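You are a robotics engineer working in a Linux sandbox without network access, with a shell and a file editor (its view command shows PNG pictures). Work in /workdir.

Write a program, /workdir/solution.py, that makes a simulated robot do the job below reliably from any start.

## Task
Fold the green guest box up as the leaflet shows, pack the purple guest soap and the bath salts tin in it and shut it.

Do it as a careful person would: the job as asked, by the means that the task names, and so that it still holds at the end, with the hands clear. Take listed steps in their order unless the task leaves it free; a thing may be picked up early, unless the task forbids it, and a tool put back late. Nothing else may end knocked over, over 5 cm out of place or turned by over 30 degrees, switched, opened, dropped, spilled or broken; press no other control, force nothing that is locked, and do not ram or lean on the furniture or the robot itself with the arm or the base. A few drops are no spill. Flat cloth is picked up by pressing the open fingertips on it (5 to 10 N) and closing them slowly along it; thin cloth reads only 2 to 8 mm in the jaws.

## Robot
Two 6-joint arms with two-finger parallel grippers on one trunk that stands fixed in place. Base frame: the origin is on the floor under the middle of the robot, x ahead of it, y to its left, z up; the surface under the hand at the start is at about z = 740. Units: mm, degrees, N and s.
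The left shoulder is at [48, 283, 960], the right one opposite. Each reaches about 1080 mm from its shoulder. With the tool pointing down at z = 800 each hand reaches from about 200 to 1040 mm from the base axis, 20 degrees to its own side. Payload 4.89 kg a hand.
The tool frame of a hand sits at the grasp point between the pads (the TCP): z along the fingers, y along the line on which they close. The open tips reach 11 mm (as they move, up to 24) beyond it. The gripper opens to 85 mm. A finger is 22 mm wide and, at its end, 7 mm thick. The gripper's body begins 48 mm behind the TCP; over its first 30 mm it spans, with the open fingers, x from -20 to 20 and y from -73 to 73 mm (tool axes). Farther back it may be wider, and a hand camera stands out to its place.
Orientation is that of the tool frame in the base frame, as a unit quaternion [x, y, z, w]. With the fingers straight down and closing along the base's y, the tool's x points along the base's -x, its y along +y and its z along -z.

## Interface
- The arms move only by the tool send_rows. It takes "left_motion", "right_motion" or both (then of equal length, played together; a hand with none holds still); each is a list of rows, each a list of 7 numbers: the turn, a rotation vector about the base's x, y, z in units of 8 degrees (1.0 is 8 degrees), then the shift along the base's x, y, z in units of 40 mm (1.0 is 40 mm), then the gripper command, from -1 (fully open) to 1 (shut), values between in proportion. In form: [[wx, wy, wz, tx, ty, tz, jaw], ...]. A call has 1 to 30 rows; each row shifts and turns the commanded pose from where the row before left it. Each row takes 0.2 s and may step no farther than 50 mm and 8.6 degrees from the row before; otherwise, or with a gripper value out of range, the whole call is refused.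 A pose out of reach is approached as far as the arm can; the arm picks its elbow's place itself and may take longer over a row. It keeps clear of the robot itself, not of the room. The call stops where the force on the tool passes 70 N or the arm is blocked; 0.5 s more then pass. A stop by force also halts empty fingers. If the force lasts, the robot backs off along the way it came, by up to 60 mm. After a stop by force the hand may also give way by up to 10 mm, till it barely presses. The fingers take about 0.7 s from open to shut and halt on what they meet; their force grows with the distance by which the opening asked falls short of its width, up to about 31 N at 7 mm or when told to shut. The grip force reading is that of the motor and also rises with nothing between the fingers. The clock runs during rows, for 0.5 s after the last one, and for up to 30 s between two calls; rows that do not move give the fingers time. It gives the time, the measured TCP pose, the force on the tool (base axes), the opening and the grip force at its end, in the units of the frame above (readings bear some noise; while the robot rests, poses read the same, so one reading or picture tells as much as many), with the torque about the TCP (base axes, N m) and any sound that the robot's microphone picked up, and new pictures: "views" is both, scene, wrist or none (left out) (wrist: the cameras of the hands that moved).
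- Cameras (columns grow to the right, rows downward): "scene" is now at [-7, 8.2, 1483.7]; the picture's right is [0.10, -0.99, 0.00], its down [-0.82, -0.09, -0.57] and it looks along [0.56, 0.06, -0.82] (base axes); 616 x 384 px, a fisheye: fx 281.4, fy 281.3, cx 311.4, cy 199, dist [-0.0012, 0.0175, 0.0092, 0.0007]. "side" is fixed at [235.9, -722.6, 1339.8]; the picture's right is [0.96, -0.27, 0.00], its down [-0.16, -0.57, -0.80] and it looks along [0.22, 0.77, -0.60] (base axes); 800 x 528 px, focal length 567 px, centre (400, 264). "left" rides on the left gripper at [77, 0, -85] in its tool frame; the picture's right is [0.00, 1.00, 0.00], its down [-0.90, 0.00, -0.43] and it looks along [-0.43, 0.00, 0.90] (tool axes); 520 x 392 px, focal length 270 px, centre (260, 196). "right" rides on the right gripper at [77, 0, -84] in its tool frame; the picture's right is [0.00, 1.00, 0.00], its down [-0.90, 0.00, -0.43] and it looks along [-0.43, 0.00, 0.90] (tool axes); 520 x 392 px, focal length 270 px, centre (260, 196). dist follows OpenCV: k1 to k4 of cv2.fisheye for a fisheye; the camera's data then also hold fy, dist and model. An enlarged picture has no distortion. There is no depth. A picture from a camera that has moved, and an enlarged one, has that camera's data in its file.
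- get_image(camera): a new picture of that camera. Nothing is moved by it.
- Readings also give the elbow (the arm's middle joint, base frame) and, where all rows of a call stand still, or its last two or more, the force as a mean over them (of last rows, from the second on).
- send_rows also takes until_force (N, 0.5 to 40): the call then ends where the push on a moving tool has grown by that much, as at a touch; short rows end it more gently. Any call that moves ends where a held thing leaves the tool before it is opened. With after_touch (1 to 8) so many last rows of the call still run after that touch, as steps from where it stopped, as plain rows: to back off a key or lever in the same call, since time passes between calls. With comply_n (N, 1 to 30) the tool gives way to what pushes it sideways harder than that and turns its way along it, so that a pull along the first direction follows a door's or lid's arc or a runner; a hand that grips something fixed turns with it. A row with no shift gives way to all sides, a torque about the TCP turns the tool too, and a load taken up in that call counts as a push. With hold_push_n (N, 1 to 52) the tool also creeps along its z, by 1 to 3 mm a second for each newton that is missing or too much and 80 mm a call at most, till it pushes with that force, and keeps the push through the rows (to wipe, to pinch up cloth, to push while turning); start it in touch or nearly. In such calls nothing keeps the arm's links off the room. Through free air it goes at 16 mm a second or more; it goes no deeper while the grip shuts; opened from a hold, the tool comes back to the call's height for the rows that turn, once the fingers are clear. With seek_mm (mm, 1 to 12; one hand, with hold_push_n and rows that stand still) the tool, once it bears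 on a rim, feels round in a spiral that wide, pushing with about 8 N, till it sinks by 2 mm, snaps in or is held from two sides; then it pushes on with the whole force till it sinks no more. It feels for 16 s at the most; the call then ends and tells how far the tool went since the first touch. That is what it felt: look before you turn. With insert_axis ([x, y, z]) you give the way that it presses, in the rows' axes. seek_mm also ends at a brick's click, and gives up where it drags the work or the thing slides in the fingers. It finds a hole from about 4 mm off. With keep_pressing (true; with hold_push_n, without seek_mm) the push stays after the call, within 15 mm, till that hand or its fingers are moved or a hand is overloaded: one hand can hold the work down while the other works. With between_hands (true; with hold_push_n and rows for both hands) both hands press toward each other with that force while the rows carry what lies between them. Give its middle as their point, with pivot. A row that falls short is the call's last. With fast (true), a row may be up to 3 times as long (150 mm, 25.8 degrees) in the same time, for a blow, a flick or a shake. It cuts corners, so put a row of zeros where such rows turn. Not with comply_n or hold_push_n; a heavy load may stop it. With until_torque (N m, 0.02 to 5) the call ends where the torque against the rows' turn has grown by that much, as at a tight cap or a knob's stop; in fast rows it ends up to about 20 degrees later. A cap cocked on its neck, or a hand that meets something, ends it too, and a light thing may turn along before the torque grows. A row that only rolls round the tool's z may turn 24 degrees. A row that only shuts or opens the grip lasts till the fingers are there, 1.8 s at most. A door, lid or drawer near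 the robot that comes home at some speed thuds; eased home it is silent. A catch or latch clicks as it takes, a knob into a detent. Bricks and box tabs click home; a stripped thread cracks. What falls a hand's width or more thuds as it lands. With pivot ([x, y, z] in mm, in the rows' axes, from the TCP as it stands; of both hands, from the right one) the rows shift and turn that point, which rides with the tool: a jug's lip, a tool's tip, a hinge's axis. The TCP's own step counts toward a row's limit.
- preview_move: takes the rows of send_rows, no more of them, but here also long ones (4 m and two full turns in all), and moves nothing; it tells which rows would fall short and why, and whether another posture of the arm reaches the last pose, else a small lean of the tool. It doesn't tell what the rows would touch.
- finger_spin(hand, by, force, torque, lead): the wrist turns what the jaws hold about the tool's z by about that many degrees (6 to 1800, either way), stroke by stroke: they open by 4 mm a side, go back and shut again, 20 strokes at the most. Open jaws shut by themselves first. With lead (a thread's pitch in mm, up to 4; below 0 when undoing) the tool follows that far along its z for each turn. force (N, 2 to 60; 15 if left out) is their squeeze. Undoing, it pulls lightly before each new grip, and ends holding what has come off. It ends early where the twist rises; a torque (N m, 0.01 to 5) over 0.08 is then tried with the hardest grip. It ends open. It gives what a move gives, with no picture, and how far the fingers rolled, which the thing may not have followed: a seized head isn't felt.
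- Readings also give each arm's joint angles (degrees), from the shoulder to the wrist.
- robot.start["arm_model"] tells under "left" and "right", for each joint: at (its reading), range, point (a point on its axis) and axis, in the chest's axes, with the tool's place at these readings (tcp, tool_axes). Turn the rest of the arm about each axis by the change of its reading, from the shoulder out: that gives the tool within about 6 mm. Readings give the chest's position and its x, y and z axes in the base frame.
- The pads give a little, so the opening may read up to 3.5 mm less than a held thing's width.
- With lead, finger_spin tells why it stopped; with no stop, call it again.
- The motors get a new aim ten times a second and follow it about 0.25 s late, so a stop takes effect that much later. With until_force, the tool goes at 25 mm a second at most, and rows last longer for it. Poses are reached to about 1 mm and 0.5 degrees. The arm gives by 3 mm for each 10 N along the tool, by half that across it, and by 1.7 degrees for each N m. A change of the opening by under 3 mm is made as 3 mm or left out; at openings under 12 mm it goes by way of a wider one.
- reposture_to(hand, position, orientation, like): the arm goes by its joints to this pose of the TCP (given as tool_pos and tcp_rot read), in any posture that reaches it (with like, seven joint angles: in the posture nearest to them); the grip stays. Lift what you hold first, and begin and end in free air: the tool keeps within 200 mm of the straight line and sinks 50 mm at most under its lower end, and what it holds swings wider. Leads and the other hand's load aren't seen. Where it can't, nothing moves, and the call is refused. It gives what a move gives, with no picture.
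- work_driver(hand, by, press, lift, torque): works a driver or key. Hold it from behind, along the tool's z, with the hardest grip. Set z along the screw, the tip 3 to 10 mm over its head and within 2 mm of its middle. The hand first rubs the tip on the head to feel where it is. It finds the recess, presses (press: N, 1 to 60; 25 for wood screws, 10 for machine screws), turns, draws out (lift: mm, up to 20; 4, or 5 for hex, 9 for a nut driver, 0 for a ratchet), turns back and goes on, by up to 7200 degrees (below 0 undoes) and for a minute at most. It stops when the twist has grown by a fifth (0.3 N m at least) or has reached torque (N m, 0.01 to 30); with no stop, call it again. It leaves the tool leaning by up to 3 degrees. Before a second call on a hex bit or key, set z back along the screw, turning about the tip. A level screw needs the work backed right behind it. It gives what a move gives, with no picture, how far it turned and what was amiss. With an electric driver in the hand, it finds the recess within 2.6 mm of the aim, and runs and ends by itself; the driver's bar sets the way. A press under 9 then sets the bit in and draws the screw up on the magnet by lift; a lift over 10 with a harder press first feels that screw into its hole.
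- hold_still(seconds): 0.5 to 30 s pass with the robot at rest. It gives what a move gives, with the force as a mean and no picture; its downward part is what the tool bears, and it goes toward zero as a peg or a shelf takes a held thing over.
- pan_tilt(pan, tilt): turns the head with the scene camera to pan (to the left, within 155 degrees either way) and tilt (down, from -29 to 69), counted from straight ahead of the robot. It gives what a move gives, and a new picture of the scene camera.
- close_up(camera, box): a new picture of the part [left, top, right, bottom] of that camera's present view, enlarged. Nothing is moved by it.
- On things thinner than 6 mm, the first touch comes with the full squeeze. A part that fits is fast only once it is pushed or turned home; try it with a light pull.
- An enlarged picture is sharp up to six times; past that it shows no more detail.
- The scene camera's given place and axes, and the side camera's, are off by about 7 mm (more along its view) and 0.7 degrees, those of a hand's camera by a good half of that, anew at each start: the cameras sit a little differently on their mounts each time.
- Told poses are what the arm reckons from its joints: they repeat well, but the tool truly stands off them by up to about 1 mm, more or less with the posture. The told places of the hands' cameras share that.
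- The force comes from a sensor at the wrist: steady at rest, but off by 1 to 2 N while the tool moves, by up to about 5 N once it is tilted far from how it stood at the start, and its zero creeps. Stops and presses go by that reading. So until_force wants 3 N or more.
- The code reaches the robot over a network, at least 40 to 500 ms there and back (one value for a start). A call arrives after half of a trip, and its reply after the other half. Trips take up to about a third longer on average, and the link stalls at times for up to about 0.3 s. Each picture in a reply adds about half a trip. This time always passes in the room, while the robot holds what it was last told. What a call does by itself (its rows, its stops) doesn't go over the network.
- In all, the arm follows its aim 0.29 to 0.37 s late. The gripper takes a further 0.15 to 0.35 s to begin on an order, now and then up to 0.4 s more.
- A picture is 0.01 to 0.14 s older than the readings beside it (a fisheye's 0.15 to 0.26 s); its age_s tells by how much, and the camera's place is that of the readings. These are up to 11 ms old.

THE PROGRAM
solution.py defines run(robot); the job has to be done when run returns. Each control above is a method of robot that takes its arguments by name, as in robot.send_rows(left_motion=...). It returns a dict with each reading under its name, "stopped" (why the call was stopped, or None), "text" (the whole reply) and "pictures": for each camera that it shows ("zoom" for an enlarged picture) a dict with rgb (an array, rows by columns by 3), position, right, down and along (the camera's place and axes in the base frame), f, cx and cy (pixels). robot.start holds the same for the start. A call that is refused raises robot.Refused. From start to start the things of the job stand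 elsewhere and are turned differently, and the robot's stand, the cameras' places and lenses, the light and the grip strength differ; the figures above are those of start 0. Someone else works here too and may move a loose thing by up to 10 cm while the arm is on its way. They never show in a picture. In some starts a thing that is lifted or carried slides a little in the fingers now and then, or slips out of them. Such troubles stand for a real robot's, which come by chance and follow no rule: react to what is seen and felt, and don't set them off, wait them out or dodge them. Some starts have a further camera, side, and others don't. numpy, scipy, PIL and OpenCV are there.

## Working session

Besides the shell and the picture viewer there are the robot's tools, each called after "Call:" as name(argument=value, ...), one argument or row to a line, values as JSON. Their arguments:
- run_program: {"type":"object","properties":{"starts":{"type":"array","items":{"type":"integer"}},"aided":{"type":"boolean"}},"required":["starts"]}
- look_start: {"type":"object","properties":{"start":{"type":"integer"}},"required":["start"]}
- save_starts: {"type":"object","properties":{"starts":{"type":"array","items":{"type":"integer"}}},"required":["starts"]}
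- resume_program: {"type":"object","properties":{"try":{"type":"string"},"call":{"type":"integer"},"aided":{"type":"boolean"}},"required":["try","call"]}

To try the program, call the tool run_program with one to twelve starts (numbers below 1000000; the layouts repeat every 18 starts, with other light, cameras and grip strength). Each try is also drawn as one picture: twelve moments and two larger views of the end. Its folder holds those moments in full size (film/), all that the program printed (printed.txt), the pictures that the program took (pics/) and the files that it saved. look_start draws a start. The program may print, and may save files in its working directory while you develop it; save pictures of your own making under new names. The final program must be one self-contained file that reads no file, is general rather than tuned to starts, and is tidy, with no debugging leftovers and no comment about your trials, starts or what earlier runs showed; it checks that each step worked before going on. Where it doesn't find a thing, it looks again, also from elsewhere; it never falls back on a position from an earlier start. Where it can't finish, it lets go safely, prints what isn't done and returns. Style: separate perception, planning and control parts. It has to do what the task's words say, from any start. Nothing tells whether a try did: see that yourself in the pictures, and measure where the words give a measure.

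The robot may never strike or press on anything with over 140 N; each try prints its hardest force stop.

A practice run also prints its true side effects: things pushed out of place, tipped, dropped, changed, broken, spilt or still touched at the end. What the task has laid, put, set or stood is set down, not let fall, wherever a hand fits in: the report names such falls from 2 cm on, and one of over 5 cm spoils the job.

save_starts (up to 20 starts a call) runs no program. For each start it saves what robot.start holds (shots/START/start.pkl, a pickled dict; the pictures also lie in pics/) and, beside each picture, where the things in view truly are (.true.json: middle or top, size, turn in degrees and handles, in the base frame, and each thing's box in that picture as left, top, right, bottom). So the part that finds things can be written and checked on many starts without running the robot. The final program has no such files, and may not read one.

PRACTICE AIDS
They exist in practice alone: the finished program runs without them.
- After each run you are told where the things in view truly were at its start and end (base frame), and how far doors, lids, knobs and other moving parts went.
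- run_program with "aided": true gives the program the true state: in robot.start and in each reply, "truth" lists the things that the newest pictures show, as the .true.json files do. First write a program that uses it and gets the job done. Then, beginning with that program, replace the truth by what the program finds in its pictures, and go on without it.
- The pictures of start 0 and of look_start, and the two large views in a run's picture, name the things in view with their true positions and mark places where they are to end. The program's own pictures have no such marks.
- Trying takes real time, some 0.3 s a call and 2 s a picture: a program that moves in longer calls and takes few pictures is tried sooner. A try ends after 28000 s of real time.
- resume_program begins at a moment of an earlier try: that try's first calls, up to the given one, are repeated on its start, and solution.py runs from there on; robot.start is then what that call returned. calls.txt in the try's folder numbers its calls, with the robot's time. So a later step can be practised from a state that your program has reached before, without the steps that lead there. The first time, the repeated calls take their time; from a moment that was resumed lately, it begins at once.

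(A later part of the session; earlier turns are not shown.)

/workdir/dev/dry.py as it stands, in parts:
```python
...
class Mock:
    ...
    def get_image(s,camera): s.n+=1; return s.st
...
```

View /tmp/sheet119.png

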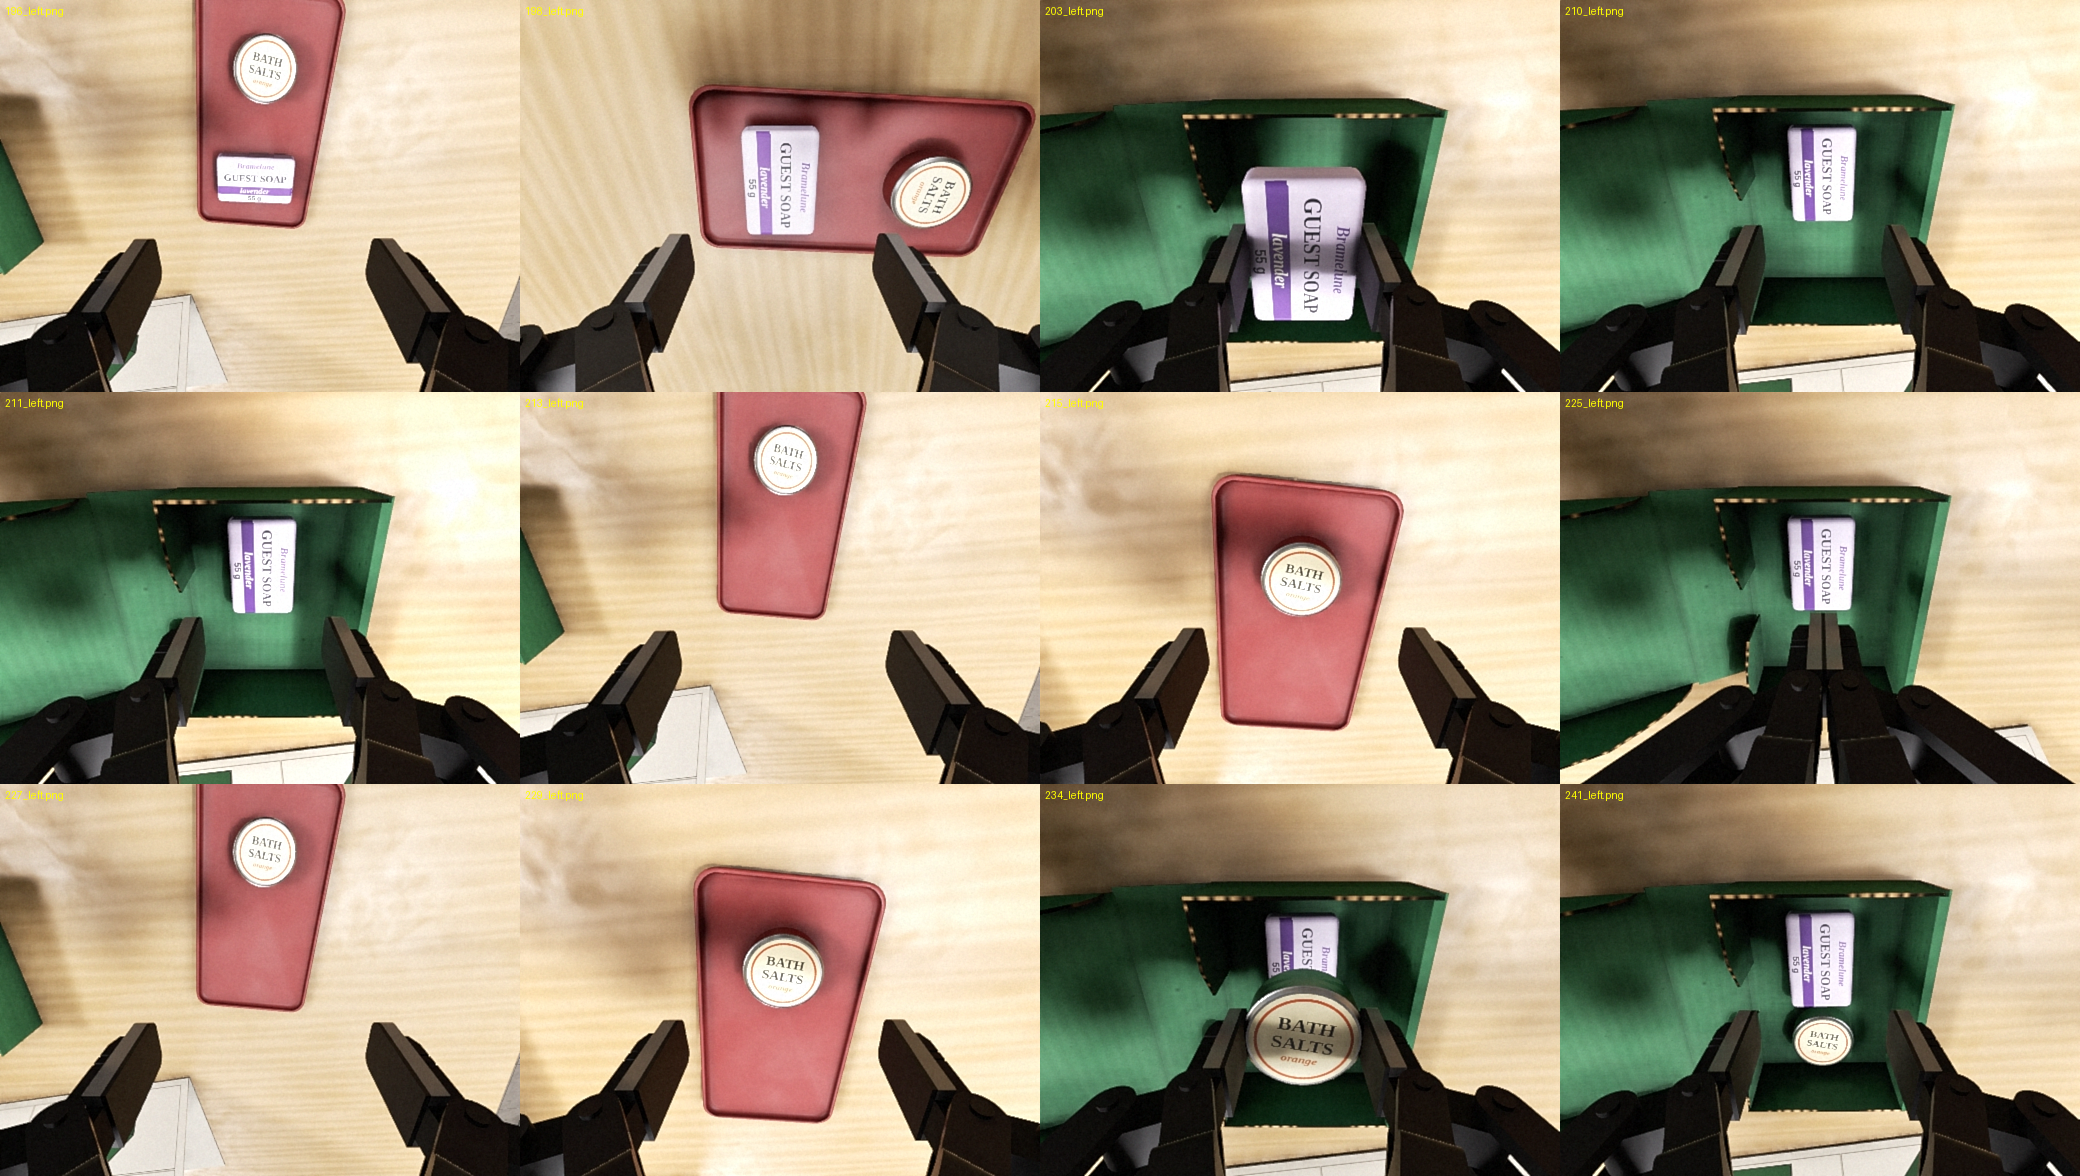

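```bash
cd /workdir && ls runs/055_start119 && sed -n '212,236p' runs/055_start119/calls.txt | cut -c1-420; echo; grep -n "def " solution.py | sed -n '1,200p'
```

```text
calls.txt
film
film.png
pics
printed.txt
solution.py
212 464.7 s send_rows
213 467.6 s send_rows
214 469.0 s send_rows
215 470.6 s send_rows
216 472.0 s send_rows
217 473.6 s send_rows
218 475.4 s send_rows
219 478.9 s send_rows
220 480.5 s send_rows
221 480.7 s get_image
222 486.9 s send_rows

30:def vec(*values):
34:def unit(v):
38:def sind(angle):
42:def cosd(angle):
46:def turn(axis, angle):
50:def rectangle_gap(points, half):
56:def finger_reach(opening):
68:    def tips(self):
71:    def moved(self, shift):
74:    def backed(self, distance):
77:    def opened(self, opening):
80:    def at_height(self, z):
87:    def __init__(self, x, y, yaw):
92:    def to_base(self, points):
95:    def from_base(self, points):
98:    def pose_to_base(self, pose):
101:    def pose_from_base(self, pose):
112:    def gap(self, points):
135:def mirrored(half):
139:def blank_panels():
168:def panel_moves(angles):
180:def raised(outline, z=CARD / 2):
184:def box_shape(angles):
189:def rim_points(outline, spacing):
200:def within(outline, points):
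209:def edge_points():
219:def hanging_on(creases):
228:def card_depths(moves, eye, points):
245:    def __init__(self, frame):
277:    def __init__(self, picture, mount=None):
286:    def set_mount(self, mount):
291:    def project(self, points):
304:    def pixel_size(self, points):
307:    def from_above(self, layer, centre, radius, step, z=0):
315:def sample(layer, pixels):
320:def fill(size, polygons):
327:def largest_blob(mask):
332:def rough_frame(view, box, radius, turns, step=4):
356:    def __init__(self, view, frame, angles, reach, ignored=()):
388:    def placed(self, moves, points):
394:    def search(self, colours, kind, bare, reach):
407:    def misses(self, frame, moves):
423:def fit_box(views, start, angles, leeway=LOOSE, ignored=(), calibrate=False):
429:    def unpack(values):
434:    def residuals(values):
454:def locate_box(view, box, held):
466:def crease_angles(view, box, ranges):
481:def find_tray(view):
492:def find_leaflet(view, blank):
514:def outline_fit(layer, allowed, outline, normals):
516:    def shifted(by):
526:def purple_band(r, g, b):
530:def find_soap(view, centre, floor, radius):
550:def find_tin(view, centre, floor, radius):
564:def find_fallen(view, item, centre, floor, radius):
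586:def find_item(view, item, centre, floor, radius):
601:def other(hand):
605:def pointing(camera, lean=0, toward=V):
611:def tips_at(point, R, opening=0):
615:def parked(hand):
620:def overviews(hand):
628:def dragging(hand):
633:def sliding(start, goal):
647:def pressing(hand, u, v, lean=30, opening=32):
662:    def __init__(self, hand, hinge, out, length, camera, side, over, rest, least, dwell=1):
667:    def pose(self, x, z, roll=12, yaw=-5):
675:    def beside(self, gap, z):
678:    def lowest(self, pose):
681:    def arc(self, angle, squeeze=0, overlap=12):
688:    def handover(self, skim):
692:    def behind(self, angle):
695:    def sweep(self, start, end=180):
701:    def retreat(self):
707:    def key_poses(self):
724:def ear_path(name):
733:    def at(angle):
745:def front_axes(angle):
750:def on_inner_wall(wall, inner, depth):
757:def forking(wall, inner, overlap, opening, gap=CARD / 2):
765:def front_raise(wall, inner):
776:def rolling(wall, inner, depth, lean=0, opening=0, slack=0):
790:def front_roll(wall, inner):
806:def front_seat(tilt, palm, opening):
812:def drawing(sides, above):
827:    def along(angle):
831:    def face(angle):
834:    def ridge(self, wall, lid):
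838:    def rear_tip_at(self, point, lean, opening):
841:    def pinching(self, wall, lid, flap, opening):
845:    def pushing(self, wall, lid, behind, lean, opening=85):
851:    def tucking(self, wall, slope, flap, below=29, opening=57):
859:    def swing(self, wall, lid, flap):
868:    def wings_in(self, wall, lid):
876:    def flap_in(self):
882:    def down(self):
886:    def home(self):
889:    def key_poses(self):
919:def gripping(item, foot, yaw, spread):
925:def wall_gap(points):
930:def lies_inside(item, foot, yaw):
937:def best_grip(item, foot, yaw):
941:    def lack(turned):
948:def tin_berth(soap, yaw):
958:def key_poses(step):
967:def hand_corners(pose):
973:def elbow_room(hand, wrists, fingers):
988:    def __init__(self, obstacles, blank):
993:    def rooms(self, places, angles, steps):
998:        def turned(points):
1001:        def gaps(points):
1004:        def from_edge(points):
1019:    def better_place(self, box, steps, enough):
1043:    def __init__(self, robot):
1050:    def measured(self, hand):
1055:    def force(self, hand):
1058:    def torque(self, hand):
1061:    def sync(self, hand):
1065:    def picture(self, hand):
1070:    def fell_short(self, hand):
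1073:    def rows(self, paths, pace):
1090:    def play(self, paths, pace=CAREFUL, carrying=False, **options):
1128:    def __init__(self, robot):
1135:    def aim(self, hand):
1138:    def measured(self, hand):
1141:    def force(self, hand):
1144:    def view(self, hand):
1147:    def play(self, hand, path, pace=CAREFUL, **options):
1150:    def move(self, hand, path, pace=CAREFUL, **options):
1155:    def way(self, hand, goal, height=CLEAR):
1161:    def travel(self, hand, goal, **options):
1164:    def park(self, *hands):
1170:    def press(self, hand, pose, depth, height=CLEAR):
1178:    def lift_off(self, hand, height=CLEAR):
1183:    def hold(self, hold, height=CLEAR):
1187:    def release(self, height=CLEAR):
1192:    def drag(self, hand, goal):
1209:    def feel_table(self, fold):
1219:    def lift_edge(self, fold, skim):
1244:    def draw_sides(self):
1257:    def leave_back_ears(self):
1263:    def pinch_front_wall(self):
1270:    def seat_tabs(self):
1283:    def holds(self, item):
1286:    def pick(self, item, foot, yaw):
1300:    def carry(self, item, goal):
1308:    def set_down(self, item, foot):
1318:    def put_back(self):
1339:    def __init__(self, robot):
1347:    def survey(self):
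1373:    def calibrate(self, hand):
1385:    def glance(self, hand):
1395:    def find_box(self, hand):
1405:    def measure(self, hand, ranges, good=lambda angles: True):
1421:    def make_room(self, step):
1436:    def hold_for(self, step):
1450:    def lift_edge(self, name):
1467:    def fold_edge(self, name):
1480:    def fold_ear(self, name):
1493:    def raise_front_wall(self):
1510:    def roll_front_wall(self):
1531:    def measure_rear(self, good=lambda angles: True):
1535:    def crease_back_wall(self):
1550:    def spot(self, item, near, radius):
1559:    def on_floor(self, point):
1566:    def hover(self, item, foot, yaw):
1579:    def search(self, item):
1590:    def look_in(self):
1594:    def pack(self, item):
1618:    def shut_lid(self):
1642:    def steps(self):
1654:    def let_go(self):
1667:    def attempt(self, action, tries=4):
1679:def run(robot):
```

```bash
cd /workdir && for r in 053_start108 054_start114; do echo == $r; ls runs/$r/pics/*.png | tail -17 | xargs -n1 basename | tr '\n' ' '; echo; sed -n '205,250p' runs/$r/calls.txt | cut -c1-260; done
```

```text
== 053_start108
191_right.png 196_left.png 198_left.png 203_left.png 210_left.png 211_left.png 213_left.png 215_left.png 224_left.png 226_left.png 228_left.png 233_left.png 240_left.png 241_left.png 243_left.png 247_right.png 259_right.png 
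205 411.9 s get_image
206 415.1 s send_rows
207 415.2 s get_image
208 416.7 s send_rows
209 418.2 s send_rows
210 420.9 s send_rows
211 421.0 s get_image
212 423.0 s send_rows
213 426.3 s send_rows
214 429.0 s send_rows
215 430.3 s send_rows
216 431.8 s send_rows
217 433.1 s send_rows
218 434.6 s send_rows
219 436.3 s send_rows
220 439.3 s send_rows
221 440.6 s send_rows
222 440.6 s get_image
223 445.4 s send_rows
== 054_start114
303_left.png 305_left.png 307_left.png 313_left.png 319_left.png 320_left.png 322_left.png 324_left.png 333_left.png 335_left.png 337_left.png 342_left.png 348_left.png 349_left.png 351_left.png 356_right.png 367_right.png 
205 376.7 s send_rows
206 378.2 s send_rows
207 379.1 s send_rows
208 382.7 s send_rows
209 383.9 s send_rows
210 385.0 s send_rows
211 385.1 s get_image
212 387.0 s send_rows
213 387.0 s get_image
214 388.7 s send_rows
215 390.2 s send_rows
216 393.5 s send_rows
217 393.6 s get_image
218 395.2 s send_rows
219 396.7 s send_rows
220 398.4 s send_rows
221 401.3 s send_rows
222 408.0 s send_rows
223 409.6 s send_rows
224 409.6 s get_image
225 412.7 s send_rows
226 412.8 s get_image
227 416.8 s send_rows
228 416.9 s get_image
229 418.8 s send_rows
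230 420.3 s send_rows
231 422.1 s send_rows
232 423.0 s send_rows
233 425.9 s send_rows
234 430.4 s send_rows
235 430.5 s get_image
236 433.4 s send_rows
237 436.3 s send_rows
238 437.6 s send_rows
239 437.7 s get_image
240 439.3 s send_rows
241 440.9 s send_rows
242 442.8 s send_rows
243 442.8 s get_image
244 450.8 s send_rows
245 453.1 s send_rows
246 454.6 s send_rows
247 454.7 s get_image
248 462.5 s send_rows
249 465.7 s send_rows
250 468.6 s send_rows
```

```bash
cd /workdir && sed -n '895,957p;1040,1126p;1280,1335p;1548,1688p' solution.py
```

```text
class Hold(NamedTuple):
    """Which hand keeps the box in place during a step, where, and how deep it is sent into the card."""
    hand: str
    pose: Pose
    depth: float = 10


LEFT_ON_BASE = Hold('left', pressing('left', -15, 39))
RIGHT_ON_BASE = Hold('right', pressing('right', 0, -12, opening=24))
LEFT_ON_LID = Hold('left', pressing('left', 0, -133, lean=25))
HOLDS = {
    'near side': Hold('left', pressing('left', 52, 39)), 'far side': LEFT_ON_BASE,
    'near back ear': LEFT_ON_BASE, 'far back ear': LEFT_ON_BASE,
    'near front ear': RIGHT_ON_BASE, 'far front ear': RIGHT_ON_BASE, 'inner wall': RIGHT_ON_BASE,
    'near wing': Hold('left', pressing('left', 52, -136, lean=30)), 'far wing': LEFT_ON_LID, 'flap': LEFT_ON_LID,
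    'back wall': Hold('left', pressing('left', 15, -8, lean=18, opening=24)),
    'lid': Hold('left', tips_at((48, 65, 53.7), pointing(V, 30, V), 32), 8),
}
SOAP_BERTH = vec(-30, -3, CARD)
CARRY = 85


def gripping(item, foot, yaw, spread):
    """The fingers on either side of an item that stands at foot, its length turned by yaw from u."""
    R = turn(Z, (yaw + 90) % 180 - 90) * pointing(-U)
    return tips_at(foot + (item.height - 11) * Z, R, item.width).opened(item.width + spread)


def wall_gap(points):
    """Distance from the folded box's walls; below 0 within them."""
    return rectangle_gap(points + V, (80, 57))


def lies_inside(item, foot, yaw):
    if item is TIN:
        return wall_gap(foot) < 4 - item.width / 2
    corners = vec(*product((-item.length / 2, item.length / 2), (-item.width / 2, item.width / 2), [0]))
    return wall_gap(foot + turn(Z, yaw).apply(corners)).max() < 5


def best_grip(item, foot, yaw):
    """The turn of the hand at which the backs of its fingers keep off the walls, and the room that they lack."""
    backs = vec(*product((-12, 12), (-item.width / 2 - 28, item.width / 2 + 28), [0]))

    def lack(turned):
        return max(0, -(wall_gap(foot + turn(Z, turned).apply(backs)) * np.sign(wall_gap(foot))).min())

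    best = min([yaw] if item is SOAP else sorted(range(-90, 90, 15), key=abs), key=lack)
    return best, lack(best)


def tin_berth(soap, yaw):
    """Beside the soap and clear of the wings and the flap; on the soap if that leaves no room."""
    spots = vec(*product(range(-45, 46, 2), range(-27, 22, 6), [CARD]))
    free = np.minimum(rectangle_gap(turn(Z, -yaw).apply(spots - soap), (SOAP.length / 2, SOAP.width / 2)),
                      -rectangle_gap(spots + 3 * V, (72, 54))) - TIN.width / 2
    choices = [(min(room, 8) - lack - abs(spot[1] + 3) / 5, tuple(spot))
               for spot, room in zip(spots, free) if room > 2 and (lack := best_grip(TIN, spot, 0)[1]) < 9]
    return vec(*max(choices)[1]) if choices else np.clip(soap, spots[0], spots[-1]) + SOAP.height * Z


class Arms:
    """Plays paths of poses as rows, and keeps track of where each hand was last sent."""

    def __init__(self, robot):
        self.robot = robot
        self.reading = robot.start
        self.offset = {hand: np.zeros(3) for hand in HANDS}
        self.aim = {hand: self.measured(hand) for hand in HANDS}
        self.clicks = 0

    def measured(self, hand):
        reading = self.reading
        return Pose(reading[hand + '_tool_pos'] + self.offset[hand], Rotation.from_quat(reading[hand + '_tcp_rot']),
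                    float(np.clip(reading[hand + '_gripper_width'], 0, 85)))

    def force(self, hand):
        return vec(*self.reading[hand + '_contact_force'])

    def torque(self, hand):
        return vec(*self.reading[hand + '_torque'])

    def sync(self, hand):
        """Counts further rows from where the hand stands, which takes out its lasting error."""
        self.aim[hand] = self.measured(hand).opened(self.aim[hand].w)

    def picture(self, hand):
        self.sync(hand)
        picture = self.robot.get_image(camera=hand)['pictures'][hand]
        return {**picture, 'position': picture['position'] + self.offset[hand]}

    def fell_short(self, hand):
        return np.linalg.norm(self.measured(hand).p - self.aim[hand].p) > 5 + .6 * np.linalg.norm(self.force(hand))

    def rows(self, paths, pace):
        """Yields, row by row, each hand's row and the pose that it leads to."""
        last = dict(self.aim)
        for poses in zip(*paths.values()):
            legs = {hand: (pose.p - last[hand].p, (pose.R * last[hand].R.inv()).as_rotvec(degrees=True))
                    for hand, pose in zip(paths, poses)}
            count = int(np.ceil(max(max(np.linalg.norm(shift) / pace[0], np.linalg.norm(spin) / pace[1], .5)
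                                    for shift, spin in legs.values()) - 1e-6))
            for _ in range(count):
                row = {}
                for (hand, (shift, spin)), pose in zip(legs.items(), poses):
                    R = Rotation.from_rotvec(spin / count, degrees=True) * last[hand].R
                    last[hand] = Pose(last[hand].p + shift / count, R, pose.w)
                    jaw = float(np.clip(1 - pose.w / 42.5, -1, 1))
                    row[hand] = ((spin / count / 8).tolist() + (shift / count / 40).tolist() + [jaw], last[hand])
                yield row

    def play(self, paths, pace=CAREFUL, carrying=False, **options):
        """Runs paths of the base frame; returns why they were stopped, or None.

        Card that springs off the fingers stops a call as a lost load does; unless the hand is
        carrying something, the path then goes on.
        """
        rows = list(self.rows(paths, pace))
        while rows:
            batch = rows[:30]
            self.reading = self.robot.send_rows(
                **{hand + '_motion': [row[hand][0] for row in batch] for hand in paths}, **options)
            self.clicks += self.reading['text'].partition('heard:')[2].count('click')
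            stopped = self.reading['stopped']
            if not stopped:
                self.aim.update({hand: batch[-1][hand][1] for hand in paths})
                for hand in filter(self.fell_short, paths):
                    self.sync(hand)
                    return f'the {hand} arm does not reach'
                rows = rows[30:]
                continue
            aims = dict(self.aim)
            for hand in HANDS:
                self.sync(hand)
            number = re.search(r'row (\d+)', stopped)
            done = min(int(number.group(1)), len(batch)) if number else len(batch)
            self.aim.update({hand: self.aim[hand].opened(batch[done - 1][hand][1].w) for hand in paths})
            if carrying or 'held thing left' not in stopped:
                return stopped
            rest = rows[max(min(done, len(rows) - 1), 0):]
            paths = {hand: [row[hand][1] if hand in row else aims[hand] for row in rest] for hand in HANDS}
            rows = list(self.rows(paths, pace))
        return None


class Bench:
    """Both hands and their cameras at work on the box. Poses and forces are in the box's frame."""
    GAP = 6
                  + [centred.moved(12 * Z).opened(22), centred.at_height(CLEAR).opened(30)])
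        return self.arms.clicks >= before + 2

    def holds(self, item):
        return abs(self.measured('left').w - item.width + .5) < 2.5

    def pick(self, item, foot, yaw):
        """Grips an item with the left hand; fingers that meet a wall on their way down try it narrower."""
        pose = gripping(item, foot, yaw, 16)
        self.move('left', self.way('left', pose.at_height(WALL + 10), CARRY), BRISK)
        if self.play('left', [pose], until_force=8):
            self.move('left', [self.aim('left').opened(item.width + 5)] * 3)
            self.play('left', [pose.opened(item.width + 5)], until_force=8)
        low_enough = self.aim('left').p[2] < pose.p[2] + 5 or self.aim('left').tips[2] > WALL - 5
        if low_enough:
            self.move('left', [self.aim('left').opened(item.width - 4)] * 4)
        if not self.holds(item):
            raise Trouble(f'the {item.name} was not gripped')
        self.load = item, self.box.frame.pose_to_base(self.aim('left'))

    def carry(self, item, goal):
        for _ in range(3):
            stopped = self.play('left', self.way('left', goal, CARRY), carrying=True)
            if not self.holds(item):
                raise Trouble(f'the {item.name} slipped from the fingers')
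            if not stopped:
                return

    def set_down(self, item, foot):
        """Lowers the item until it stands, and lets go of it; False if it was lost before."""
        pose = self.aim('left')
        self.play('left', [pose.at_height(foot + 24)], carrying=True)
        self.play('left', [pose.at_height(foot - 3)], carrying=True, until_force=5)
        stood, self.load = self.holds(item), None
        pose = self.aim('left').opened(item.width + 6)
        self.play('left', [pose] * 3 + [pose.moved(20 * Z), pose.at_height(CLEAR)])
        return stood

    def put_back(self):
        """Returns an item that is still in the fingers to where it was taken from."""
        if self.load and self.holds(self.load[0]):
            item, origin = self.load[0], self.box.frame.pose_from_base(self.load[1])
            self.play('left', self.way('left', origin.at_height(CLEAR)), carrying=True)
            self.set_down(item, origin.tips[2])
        self.load = None


# ======================================================================================
# The job
# ======================================================================================

ANY_ANGLE = range(0, 112, 3)
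FRONT = {'front wall': range(0, 57, 4), 'inner wall': range(18, 91, 5)}
REAR = {'back wall': range(0, 91, 6), 'lid': range(0, 91, 6)}


        self.measure_rear(lambda angles: angles['back wall'] > max(16, angles['lid']))

    def spot(self, item, near, radius):
        """The foot and the turn of an item that stands about at near, as the left camera sees it from here."""
        frame = self.box.frame
        found = find_item(self.bench.view('left'), item, frame.to_base(near), near[2], radius)
        if found:
            yaw = (found.place[2] - frame.place[2] + 90) % 180 - 90
            return frame.from_base(found.origin) + near[2] * Z, yaw * (item is SOAP)
        return None

    def on_floor(self, point):
        """The point of the tray, the base or the table under a point."""
        point = point * (1, 1, 0)
        if self.tray and self.tray.gap(self.box.frame.to_base(point)) < -8:
            return point + TRAY_FLOOR * Z
        return point + CARD * Z * (abs(point[0]) < 81 and -233 < point[1] < 62)

    def hover(self, item, foot, yaw):
        """Follows an item until it is seen to lie still under the hand; None if it is lost from view."""
        for _ in range(5):
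            before = self.on_floor(foot)
            self.bench.travel('left', gripping(item, before, yaw, 30).at_height(CARRY))
            found = self.spot(item, before, 120)
            if not found:
                break
            foot, yaw = found
            if np.linalg.norm(foot - before) < 8:
                return self.on_floor(foot), yaw
        return None

    def search(self, item):
        """Looks for an item on the tray, then in the box and on the table round both."""
        tray = self.box.frame.from_base(self.tray.frame.origin) if self.tray else 300 * V
        for centre in (tray, 0 * V, tray / 2, tray + 100 * V, tray - 100 * U, tray + 70 * U):
            self.bench.travel('left', tips_at(centre + (20, 0, 170), pointing(-U), 85))
            found = self.spot(item, self.on_floor(centre), 190)
            found = found and self.hover(item, *found)
            if found:
                return found
        raise Trouble(f'the {item.name} was not found')

    def look_in(self):
        self.bench.travel('left', gripping(SOAP, SOAP_BERTH, 0, 0).opened(self.bench.aim('left').w).at_height(CLEAR))
        self.find_box('left')

    def pack(self, item):
        """An item that has slipped into the box stays there, if the fingers have no room to right it."""
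        bench = self.bench
        bench.release()
        bench.park('right')
        if self.failures:
            self.look_in()
        foot, yaw = self.packed[item] = self.search(item)
        grip, lack = best_grip(item, foot, yaw)
        if lies_inside(item, foot, yaw) and (lack > 3 or self.failures > 2):
            return
        bench.pick(item, foot, grip)
        bench.carry(item, gripping(item, SOAP_BERTH, 0, -4).at_height(CARRY))
        self.find_box('left')
        berth = SOAP_BERTH if item is SOAP else tin_berth(*self.packed[SOAP])
        goal = gripping(item, berth, best_grip(item, berth, 0)[0], -4)
        bench.carry(item, goal.at_height(CARRY))
        if not bench.set_down(item, goal.tips[2]):
            raise Trouble(f'the {item.name} slipped from the fingers')
        self.look_in()
        found = self.packed[item] = self.spot(item, berth, 60)
        if not found or np.linalg.norm((found[0] - berth) * (1, .3, 0)) > 5 or abs(found[1]) > 12:
            raise Trouble(f'the {item.name} does not lie in its place')

    def shut_lid(self):
        bench, box, path = self.bench, self.box, LID_PATH
        if box.unsure:
            self.measure_rear()
        self.hold_for('lid')
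        push, tuck = path.wings_in(box.angles['back wall'], box.angles['lid']), path.flap_in()
        bench.move('right', bench.way('right', push[0], 220), BRISK)
        self.glance('right')
        box.unsure.update(REAR)
        bench.move('right', push[:2])
        free = bench.force('right')
        for what, part in (('wings', push[2:]), ('flap', tuck[:-3]), ('flap', tuck[-3:])):
            bench.move('right', part)
            if np.linalg.norm(bench.force('right') - free) > 12:
                raise Trouble(f'the {what} did not go in')
        bench.move('right', path.down())
        bench.release(0)
        bench.move('right', path.home())
        bench.move('right', [bench.aim('right').moved(z * Z) for z in (3, 10, 30, 80)])
        box.angles.update(SHUT)
        bench.park('left')
        bench.travel('right', tips_at((-15, 0, 140), pointing(-U, 22, -U), 85))
        self.measure('right', {'lid': range(20, 97, 2)}, lambda angles: angles['lid'] > 89)

    def steps(self):
        return ([('finding the flat box', self.survey)]
                + [(f'folding the {name} up', partial(self.fold_edge, name)) for name in ('near side', 'far side')]
                + [(f'folding the {name} in', partial(self.fold_ear, name)) for name in EARS]
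                + [('lifting the inner wall', partial(self.fold_edge, 'inner wall')),
                   ('locking the front wall', self.roll_front_wall)]
                + [(f'folding the {name} up', partial(self.fold_edge, name))
                   for name in ('near wing', 'far wing', 'flap')]
                + [('creasing the back wall', self.crease_back_wall)]
                + [(f'packing the {item.name}', partial(self.pack, item)) for item in (SOAP, TIN)]
                + [('shutting the lid', self.shut_lid)])

    def let_go(self):
        """The working hand first, so that the box is held until nothing pushes it."""
        bench = self.bench
        holder = bench.held.hand if bench.held else 'left'
        bench.held = None
        bench.put_back()
        for hand in (other(holder), holder):
            pose = bench.aim(hand)
            if pose.tips[2] < 200:
                pose = pose.opened(min(85, pose.w + 14))
                bench.play(hand, [pose.moved(3 * Z)] * 3 + [pose.moved(15 * Z), pose.at_height(200)])
            bench.play(hand, [self.box.frame.pose_from_base(parked(hand))], BRISK)

    def attempt(self, action, tries=4):
        """Runs a step, again from free hands if need be; returns its last trouble, or None."""
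        for self.failures in range(tries):
            try:
                action()
                return None
            except (Trouble, self.robot.Refused) as trouble:
                last = trouble
                self.let_go()
        return last


def run(robot):
    job = Job(robot)
    steps = job.steps()
    for index, (name, action) in enumerate(steps):
        trouble = job.attempt(action)
        if trouble:
            print(f'Gave up {name}: {trouble}. Not done: ' + ', '.join(name for name, _ in steps[index:]) + '.')
            return
    job.bench.park(*HANDS)
    print('The box is folded, packed and shut.')
```

```bash
cd /workdir && sed -n '186,222p' runs/055_start119/calls.txt
```

```text
186 420.6 s send_rows
187 423.4 s send_rows
188 423.5 s get_image
189 426.4 s send_rows
190 426.6 s get_image
191 428.4 s send_rows
192 428.6 s get_image
193 430.0 s send_rows
194 432.7 s send_rows
195 434.7 s send_rows
196 438.3 s send_rows
197 438.5 s get_image
198 440.5 s send_rows
199 441.7 s send_rows
200 443.8 s send_rows
201 446.4 s send_rows
202 447.6 s send_rows
203 447.8 s get_image
204 448.5 s get_image
205 451.9 s send_rows
206 452.1 s get_image
207 453.7 s send_rows
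208 456.0 s send_rows
209 459.0 s send_rows
210 459.1 s get_image
211 461.3 s send_rows
212 464.7 s send_rows
213 467.6 s send_rows
214 469.0 s send_rows
215 470.6 s send_rows
216 472.0 s send_rows
217 473.6 s send_rows
218 475.4 s send_rows
219 478.9 s send_rows
220 480.5 s send_rows
221 480.7 s get_image
222 486.9 s send_rows
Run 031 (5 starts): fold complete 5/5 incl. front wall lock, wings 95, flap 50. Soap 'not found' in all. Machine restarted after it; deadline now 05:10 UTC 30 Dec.
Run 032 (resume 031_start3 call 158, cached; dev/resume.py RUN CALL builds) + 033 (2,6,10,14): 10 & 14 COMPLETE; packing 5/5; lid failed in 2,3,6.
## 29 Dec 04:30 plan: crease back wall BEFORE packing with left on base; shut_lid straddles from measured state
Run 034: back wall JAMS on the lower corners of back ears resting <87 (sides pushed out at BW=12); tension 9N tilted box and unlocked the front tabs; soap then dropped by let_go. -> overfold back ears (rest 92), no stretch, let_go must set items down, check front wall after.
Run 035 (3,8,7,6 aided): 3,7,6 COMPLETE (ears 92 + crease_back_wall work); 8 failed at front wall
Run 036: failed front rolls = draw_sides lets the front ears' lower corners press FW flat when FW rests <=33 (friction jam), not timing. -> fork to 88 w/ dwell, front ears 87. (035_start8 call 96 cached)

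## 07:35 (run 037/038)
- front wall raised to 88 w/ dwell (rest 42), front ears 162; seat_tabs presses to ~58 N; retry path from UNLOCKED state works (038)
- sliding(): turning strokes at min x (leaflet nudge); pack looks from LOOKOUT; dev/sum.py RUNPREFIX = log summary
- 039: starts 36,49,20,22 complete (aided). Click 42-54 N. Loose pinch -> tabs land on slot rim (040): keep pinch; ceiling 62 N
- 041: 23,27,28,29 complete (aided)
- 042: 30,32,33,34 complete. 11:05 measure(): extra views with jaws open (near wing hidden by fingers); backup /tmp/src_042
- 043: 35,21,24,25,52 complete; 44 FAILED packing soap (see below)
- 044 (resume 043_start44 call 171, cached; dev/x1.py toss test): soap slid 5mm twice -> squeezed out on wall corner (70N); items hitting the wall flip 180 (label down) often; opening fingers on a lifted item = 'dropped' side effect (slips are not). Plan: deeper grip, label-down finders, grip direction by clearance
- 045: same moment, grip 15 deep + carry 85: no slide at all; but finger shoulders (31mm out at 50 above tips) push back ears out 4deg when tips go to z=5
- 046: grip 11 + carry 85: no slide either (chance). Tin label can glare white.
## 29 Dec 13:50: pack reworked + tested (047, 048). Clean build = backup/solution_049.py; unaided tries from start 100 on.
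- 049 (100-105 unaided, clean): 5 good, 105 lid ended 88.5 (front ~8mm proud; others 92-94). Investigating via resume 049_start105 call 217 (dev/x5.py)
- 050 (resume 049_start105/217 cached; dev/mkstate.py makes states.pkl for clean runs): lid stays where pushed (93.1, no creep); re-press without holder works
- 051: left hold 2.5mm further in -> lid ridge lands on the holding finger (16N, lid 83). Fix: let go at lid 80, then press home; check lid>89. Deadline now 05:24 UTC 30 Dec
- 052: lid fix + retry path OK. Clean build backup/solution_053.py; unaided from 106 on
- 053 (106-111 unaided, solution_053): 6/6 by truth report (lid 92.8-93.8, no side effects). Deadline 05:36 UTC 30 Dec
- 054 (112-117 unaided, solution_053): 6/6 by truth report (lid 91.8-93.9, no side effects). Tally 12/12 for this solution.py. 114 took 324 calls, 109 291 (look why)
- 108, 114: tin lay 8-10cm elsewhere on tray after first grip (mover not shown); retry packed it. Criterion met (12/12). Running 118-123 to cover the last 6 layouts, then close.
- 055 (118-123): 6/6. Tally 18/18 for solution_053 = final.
```

```bash
cd /workdir && echo 119; sed -n '172,200p' runs/055_start119/calls.txt | tr '\n' ';'; echo; echo; echo 108; sed -n '172,200p' runs/053_start108/calls.txt | tr '\n' ';'; echo; echo; echo 114; sed -n '272,302p' runs/054_start114/calls.txt | tr '\n' ';'; echo; ls runs/055_start119/film; head -c 700 runs/055_start119/pics/225_left.json
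```

```text
119
172 400.7 s send_rows;173 401.7 s send_rows;174 401.9 s get_image;175 402.6 s get_image;176 405.3 s send_rows;177 405.5 s get_image;178 407.4 s send_rows;179 407.6 s get_image;180 409.0 s send_rows;181 411.7 s send_rows;182 413.9 s send_rows;183 415.4 s send_rows;184 416.6 s send_rows;185 419.2 s send_rows;186 420.6 s send_rows;187 423.4 s send_rows;188 423.5 s get_image;189 426.4 s send_rows;190 426.6 s get_image;191 428.4 s send_rows;192 428.6 s get_image;193 430.0 s send_rows;194 432.7 s send_rows;195 434.7 s send_rows;196 438.3 s send_rows;197 438.5 s get_image;198 440.5 s send_rows;199 441.7 s send_rows;200 443.8 s send_rows;

108
172 363.6 s send_rows;173 365.6 s send_rows;174 367.8 s send_rows;175 368.7 s send_rows;176 368.8 s get_image;177 369.3 s get_image;178 372.1 s send_rows;179 372.1 s get_image;180 373.9 s send_rows;181 373.9 s get_image;182 375.2 s send_rows;183 377.8 s send_rows;184 379.9 s send_rows;185 380.8 s send_rows;186 383.5 s send_rows;187 384.8 s send_rows;188 387.9 s send_rows;189 387.9 s get_image;190 390.9 s send_rows;191 391.0 s get_image;192 392.4 s send_rows;193 392.5 s get_image;194 394.4 s send_rows;195 397.0 s send_rows;196 399.3 s send_rows;197 403.2 s send_rows;198 403.2 s get_image;199 404.9 s send_rows;200 406.1 s send_rows;

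114
272 505.9 s send_rows;273 507.1 s send_rows;274 509.0 s send_rows;275 511.5 s send_rows;276 512.4 s send_rows;277 512.5 s get_image;278 513.0 s get_image;279 514.9 s send_rows;280 514.9 s get_image;281 516.5 s send_rows;282 516.6 s get_image;283 517.8 s send_rows;284 520.4 s send_rows;285 522.5 s send_rows;286 523.5 s send_rows;287 526.2 s send_rows;288 528.1 s send_rows;289 531.1 s send_rows;290 531.2 s get_image;291 533.1 s send_rows;292 533.2 s get_image;293 534.8 s send_rows;294 534.9 s get_image;295 536.1 s send_rows;296 538.7 s send_rows;297 540.8 s send_rows;298 543.4 s send_rows;299 543.4 s get_image;300 545.1 s send_rows;301 546.3 s send_rows;302 548.2 s send_rows;
00_0s.png
01_27s.png
02_48s.png
03_74s.png
04_95s.png
05_131s.png
06_159s.png
07_201s.png
08_265s.png
09_331s.png
10_395s.png
11_487s.png
{"position": [336.9, -25.8, 948.8], "right": [0.1106, 0.9939, -0.0002], "down": [0.8953, -0.0994, 0.4341], "along": [0.4314, -0.0482, -0.9008], "f": 270.2, "cx": 260.0, "cy": 196.0, "age_s": 0.023}
```

```bash
cd /workdir
cat > solution.py <<'E'
def run(robot):
    start = robot.start
    print('stopped:', start['stopped'])
    print('width:', start['left_gripper_width'], 'pos:', start['left_tool_pos'], 'force:', start['left_contact_force'])
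    print([line for line in start['text'].splitlines() if 'heard' in line])
    robot.get_image(camera='left')
E
```

```text
(no output)
```

Call:
resume_program(
  try="055_start119",
  call=183,
)

```text
start 119: the program ran to its end; ended at 416 s after 1 calls; force stops 0; side effects: bath salts tin was let fall 3 cm into its place; picture: runs/056_start119/film.png
truly, at the start (base frame, mm): green guest box middle [429.0, -29.0, 741.0], turned 153.0 degrees; purple guest soap middle [479.0, 272.0, 754.0], turned 81.0 degrees; green guest box inside top [429.0, -30.0, 742.0], turned 153.0 degrees; bath salts tin middle [385.0, 292.0, 754.0], turned 70.0 degrees; guest box leaflet middle [742.0, -35.0, 873.0], turned -86.0 degrees; green guest box left front ear middle [566.0, 2.0, 741.0], turned to -0.0 degrees (shut 90.0, open 0.0); green guest box left side middle [526.0, -78.0, 741.0], turned to -0.0 degrees (shut 90.0, open 0.0); green guest box left back ear middle [486.0, -156.0, 741.0], turned to 0.0 degrees (shut 90.0, open 0.0); red soap tray middle [432.0, 282.0, 745.0], turned 78.0 degrees; green guest box front wall middle [470.0, 51.0, 741.0], turned to -0.0 degrees (shut 90.0, open 0.0); green guest box wall top middle [483.0, 77.0, 741.0], turned to -0.0 degrees (shut 90.0, open 0.0); green guest box inner wall middle [496.0, 103.0, 741.0], turned to -0.0 degrees (shut 90.0, open 0.0); green guest box left lid wing middle [437.0, -232.0, 741.0], turned to 0.0 degrees (shut 90.0, open 0.0); green guest box back wall middle [389.0, -109.0, 741.0], turned to -0.0 degrees (shut 90.0, open 0.0); green guest box lid middle [351.0, -185.0, 741.0], turned to -0.0 degrees (shut 90.0, open 0.0); green guest box right front ear middle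 [373.0, 99.0, 741.0], turned to -0.0 degrees (shut 90.0, open 0.0)
truly, at the end (base frame, mm): green guest box middle [445.0, -35.0, 741.0], turned 174.0 degrees; purple guest soap middle [417.0, -35.0, 751.0], turned -6.0 degrees; green guest box inside top [445.0, -36.0, 742.0], turned 174.0 degrees; bath salts tin middle [385.0, 292.0, 755.0], turned 73.0 degrees; red soap tray middle [432.0, 282.0, 745.0], turned 78.0 degrees; green guest box right front ear middle [401.0, 30.0, 767.0], turned to 89.6 degrees (shut 90.0, open 0.0); green guest box wall top middle [451.0, 25.0, 795.0], turned to 89.6 degrees (shut 90.0, open 0.0); green guest box front wall middle [452.0, 27.0, 768.0], turned to 89.5 degrees (shut 90.0, open 0.0); green guest box inner wall middle [451.0, 22.0, 768.0], turned to 89.6 degrees (shut 90.0, open 0.0); green guest box left front ear middle [502.0, 19.0, 767.0], turned to 89.6 degrees (shut 90.0, open 0.0); green guest box right side middle [365.0, -26.0, 768.0], turned to 91.4 degrees (shut 90.0, open 0.0); green guest box lid flap middle [419.0, -259.0, 835.0], turned to 42.1 degrees (shut 90.0, open 0.0); green guest box left side middle [525.0, -44.0, 768.0], turned to 91.4 degrees (shut 90.0, open 0.0); green guest box right back ear middle [387.0, -87.0, 767.0], turned to 93.0 degrees (shut 90.0, open 0.0); green guest box left back ear middle [489.0, -99.0, 767.0], turned to 92.5 degrees (shut 90.0, open 0.0); green guest box back wall middle [435.0, -121.0, 752.0], turned to 25.0 degrees (shut 90.0, open 0.0)
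truly, parts that move: green guest box left front ear turns from 90 (shut) to 0 (open) degrees: -0 at the start, -0.2 to 90.1 on the way, 89.6 at the end; green guest box left side turns from 90 (shut) to 0 (open) degrees: -0 at the start, -0 to 91.6 on the way, 91.4 at the end; green guest box left back ear turns from 90 (shut) to 0 (open) degrees: 0 at the start, -0.2 to 104.1 on the way, 92.5 at the end; green guest box front wall turns from 90 (shut) to 0 (open) degrees: -0 at the start, -0 to 90.5 on the way, 89.5 at the end; green guest box wall top turns from 90 (shut) to 0 (open) degrees: -0 at the start, -0 to 90.9 on the way, 89.6 at the end; green guest box inner wall turns from 90 (shut) to 0 (open) degrees: -0 at the start, -0 to 131.8 on the way, 89.6 at the end; green guest box left lid wing turns from 90 (shut) to 0 (open) degrees: 0 at the start, 0 to 95.5 on the way, 95.4 at the end; green guest box back wall turns from 90 (shut) to 0 (open) degrees: -0 at the start, -0 to 38.6 on the way, 25 at the end
stopped: stopped in row 5 (left hand): the held thing left the tool; the commanded pose is now the measured one
width: 46.4 pos: [386.3, 262.8, 846.0] force: [-1.2, 0.7, 0.1]
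[]
```

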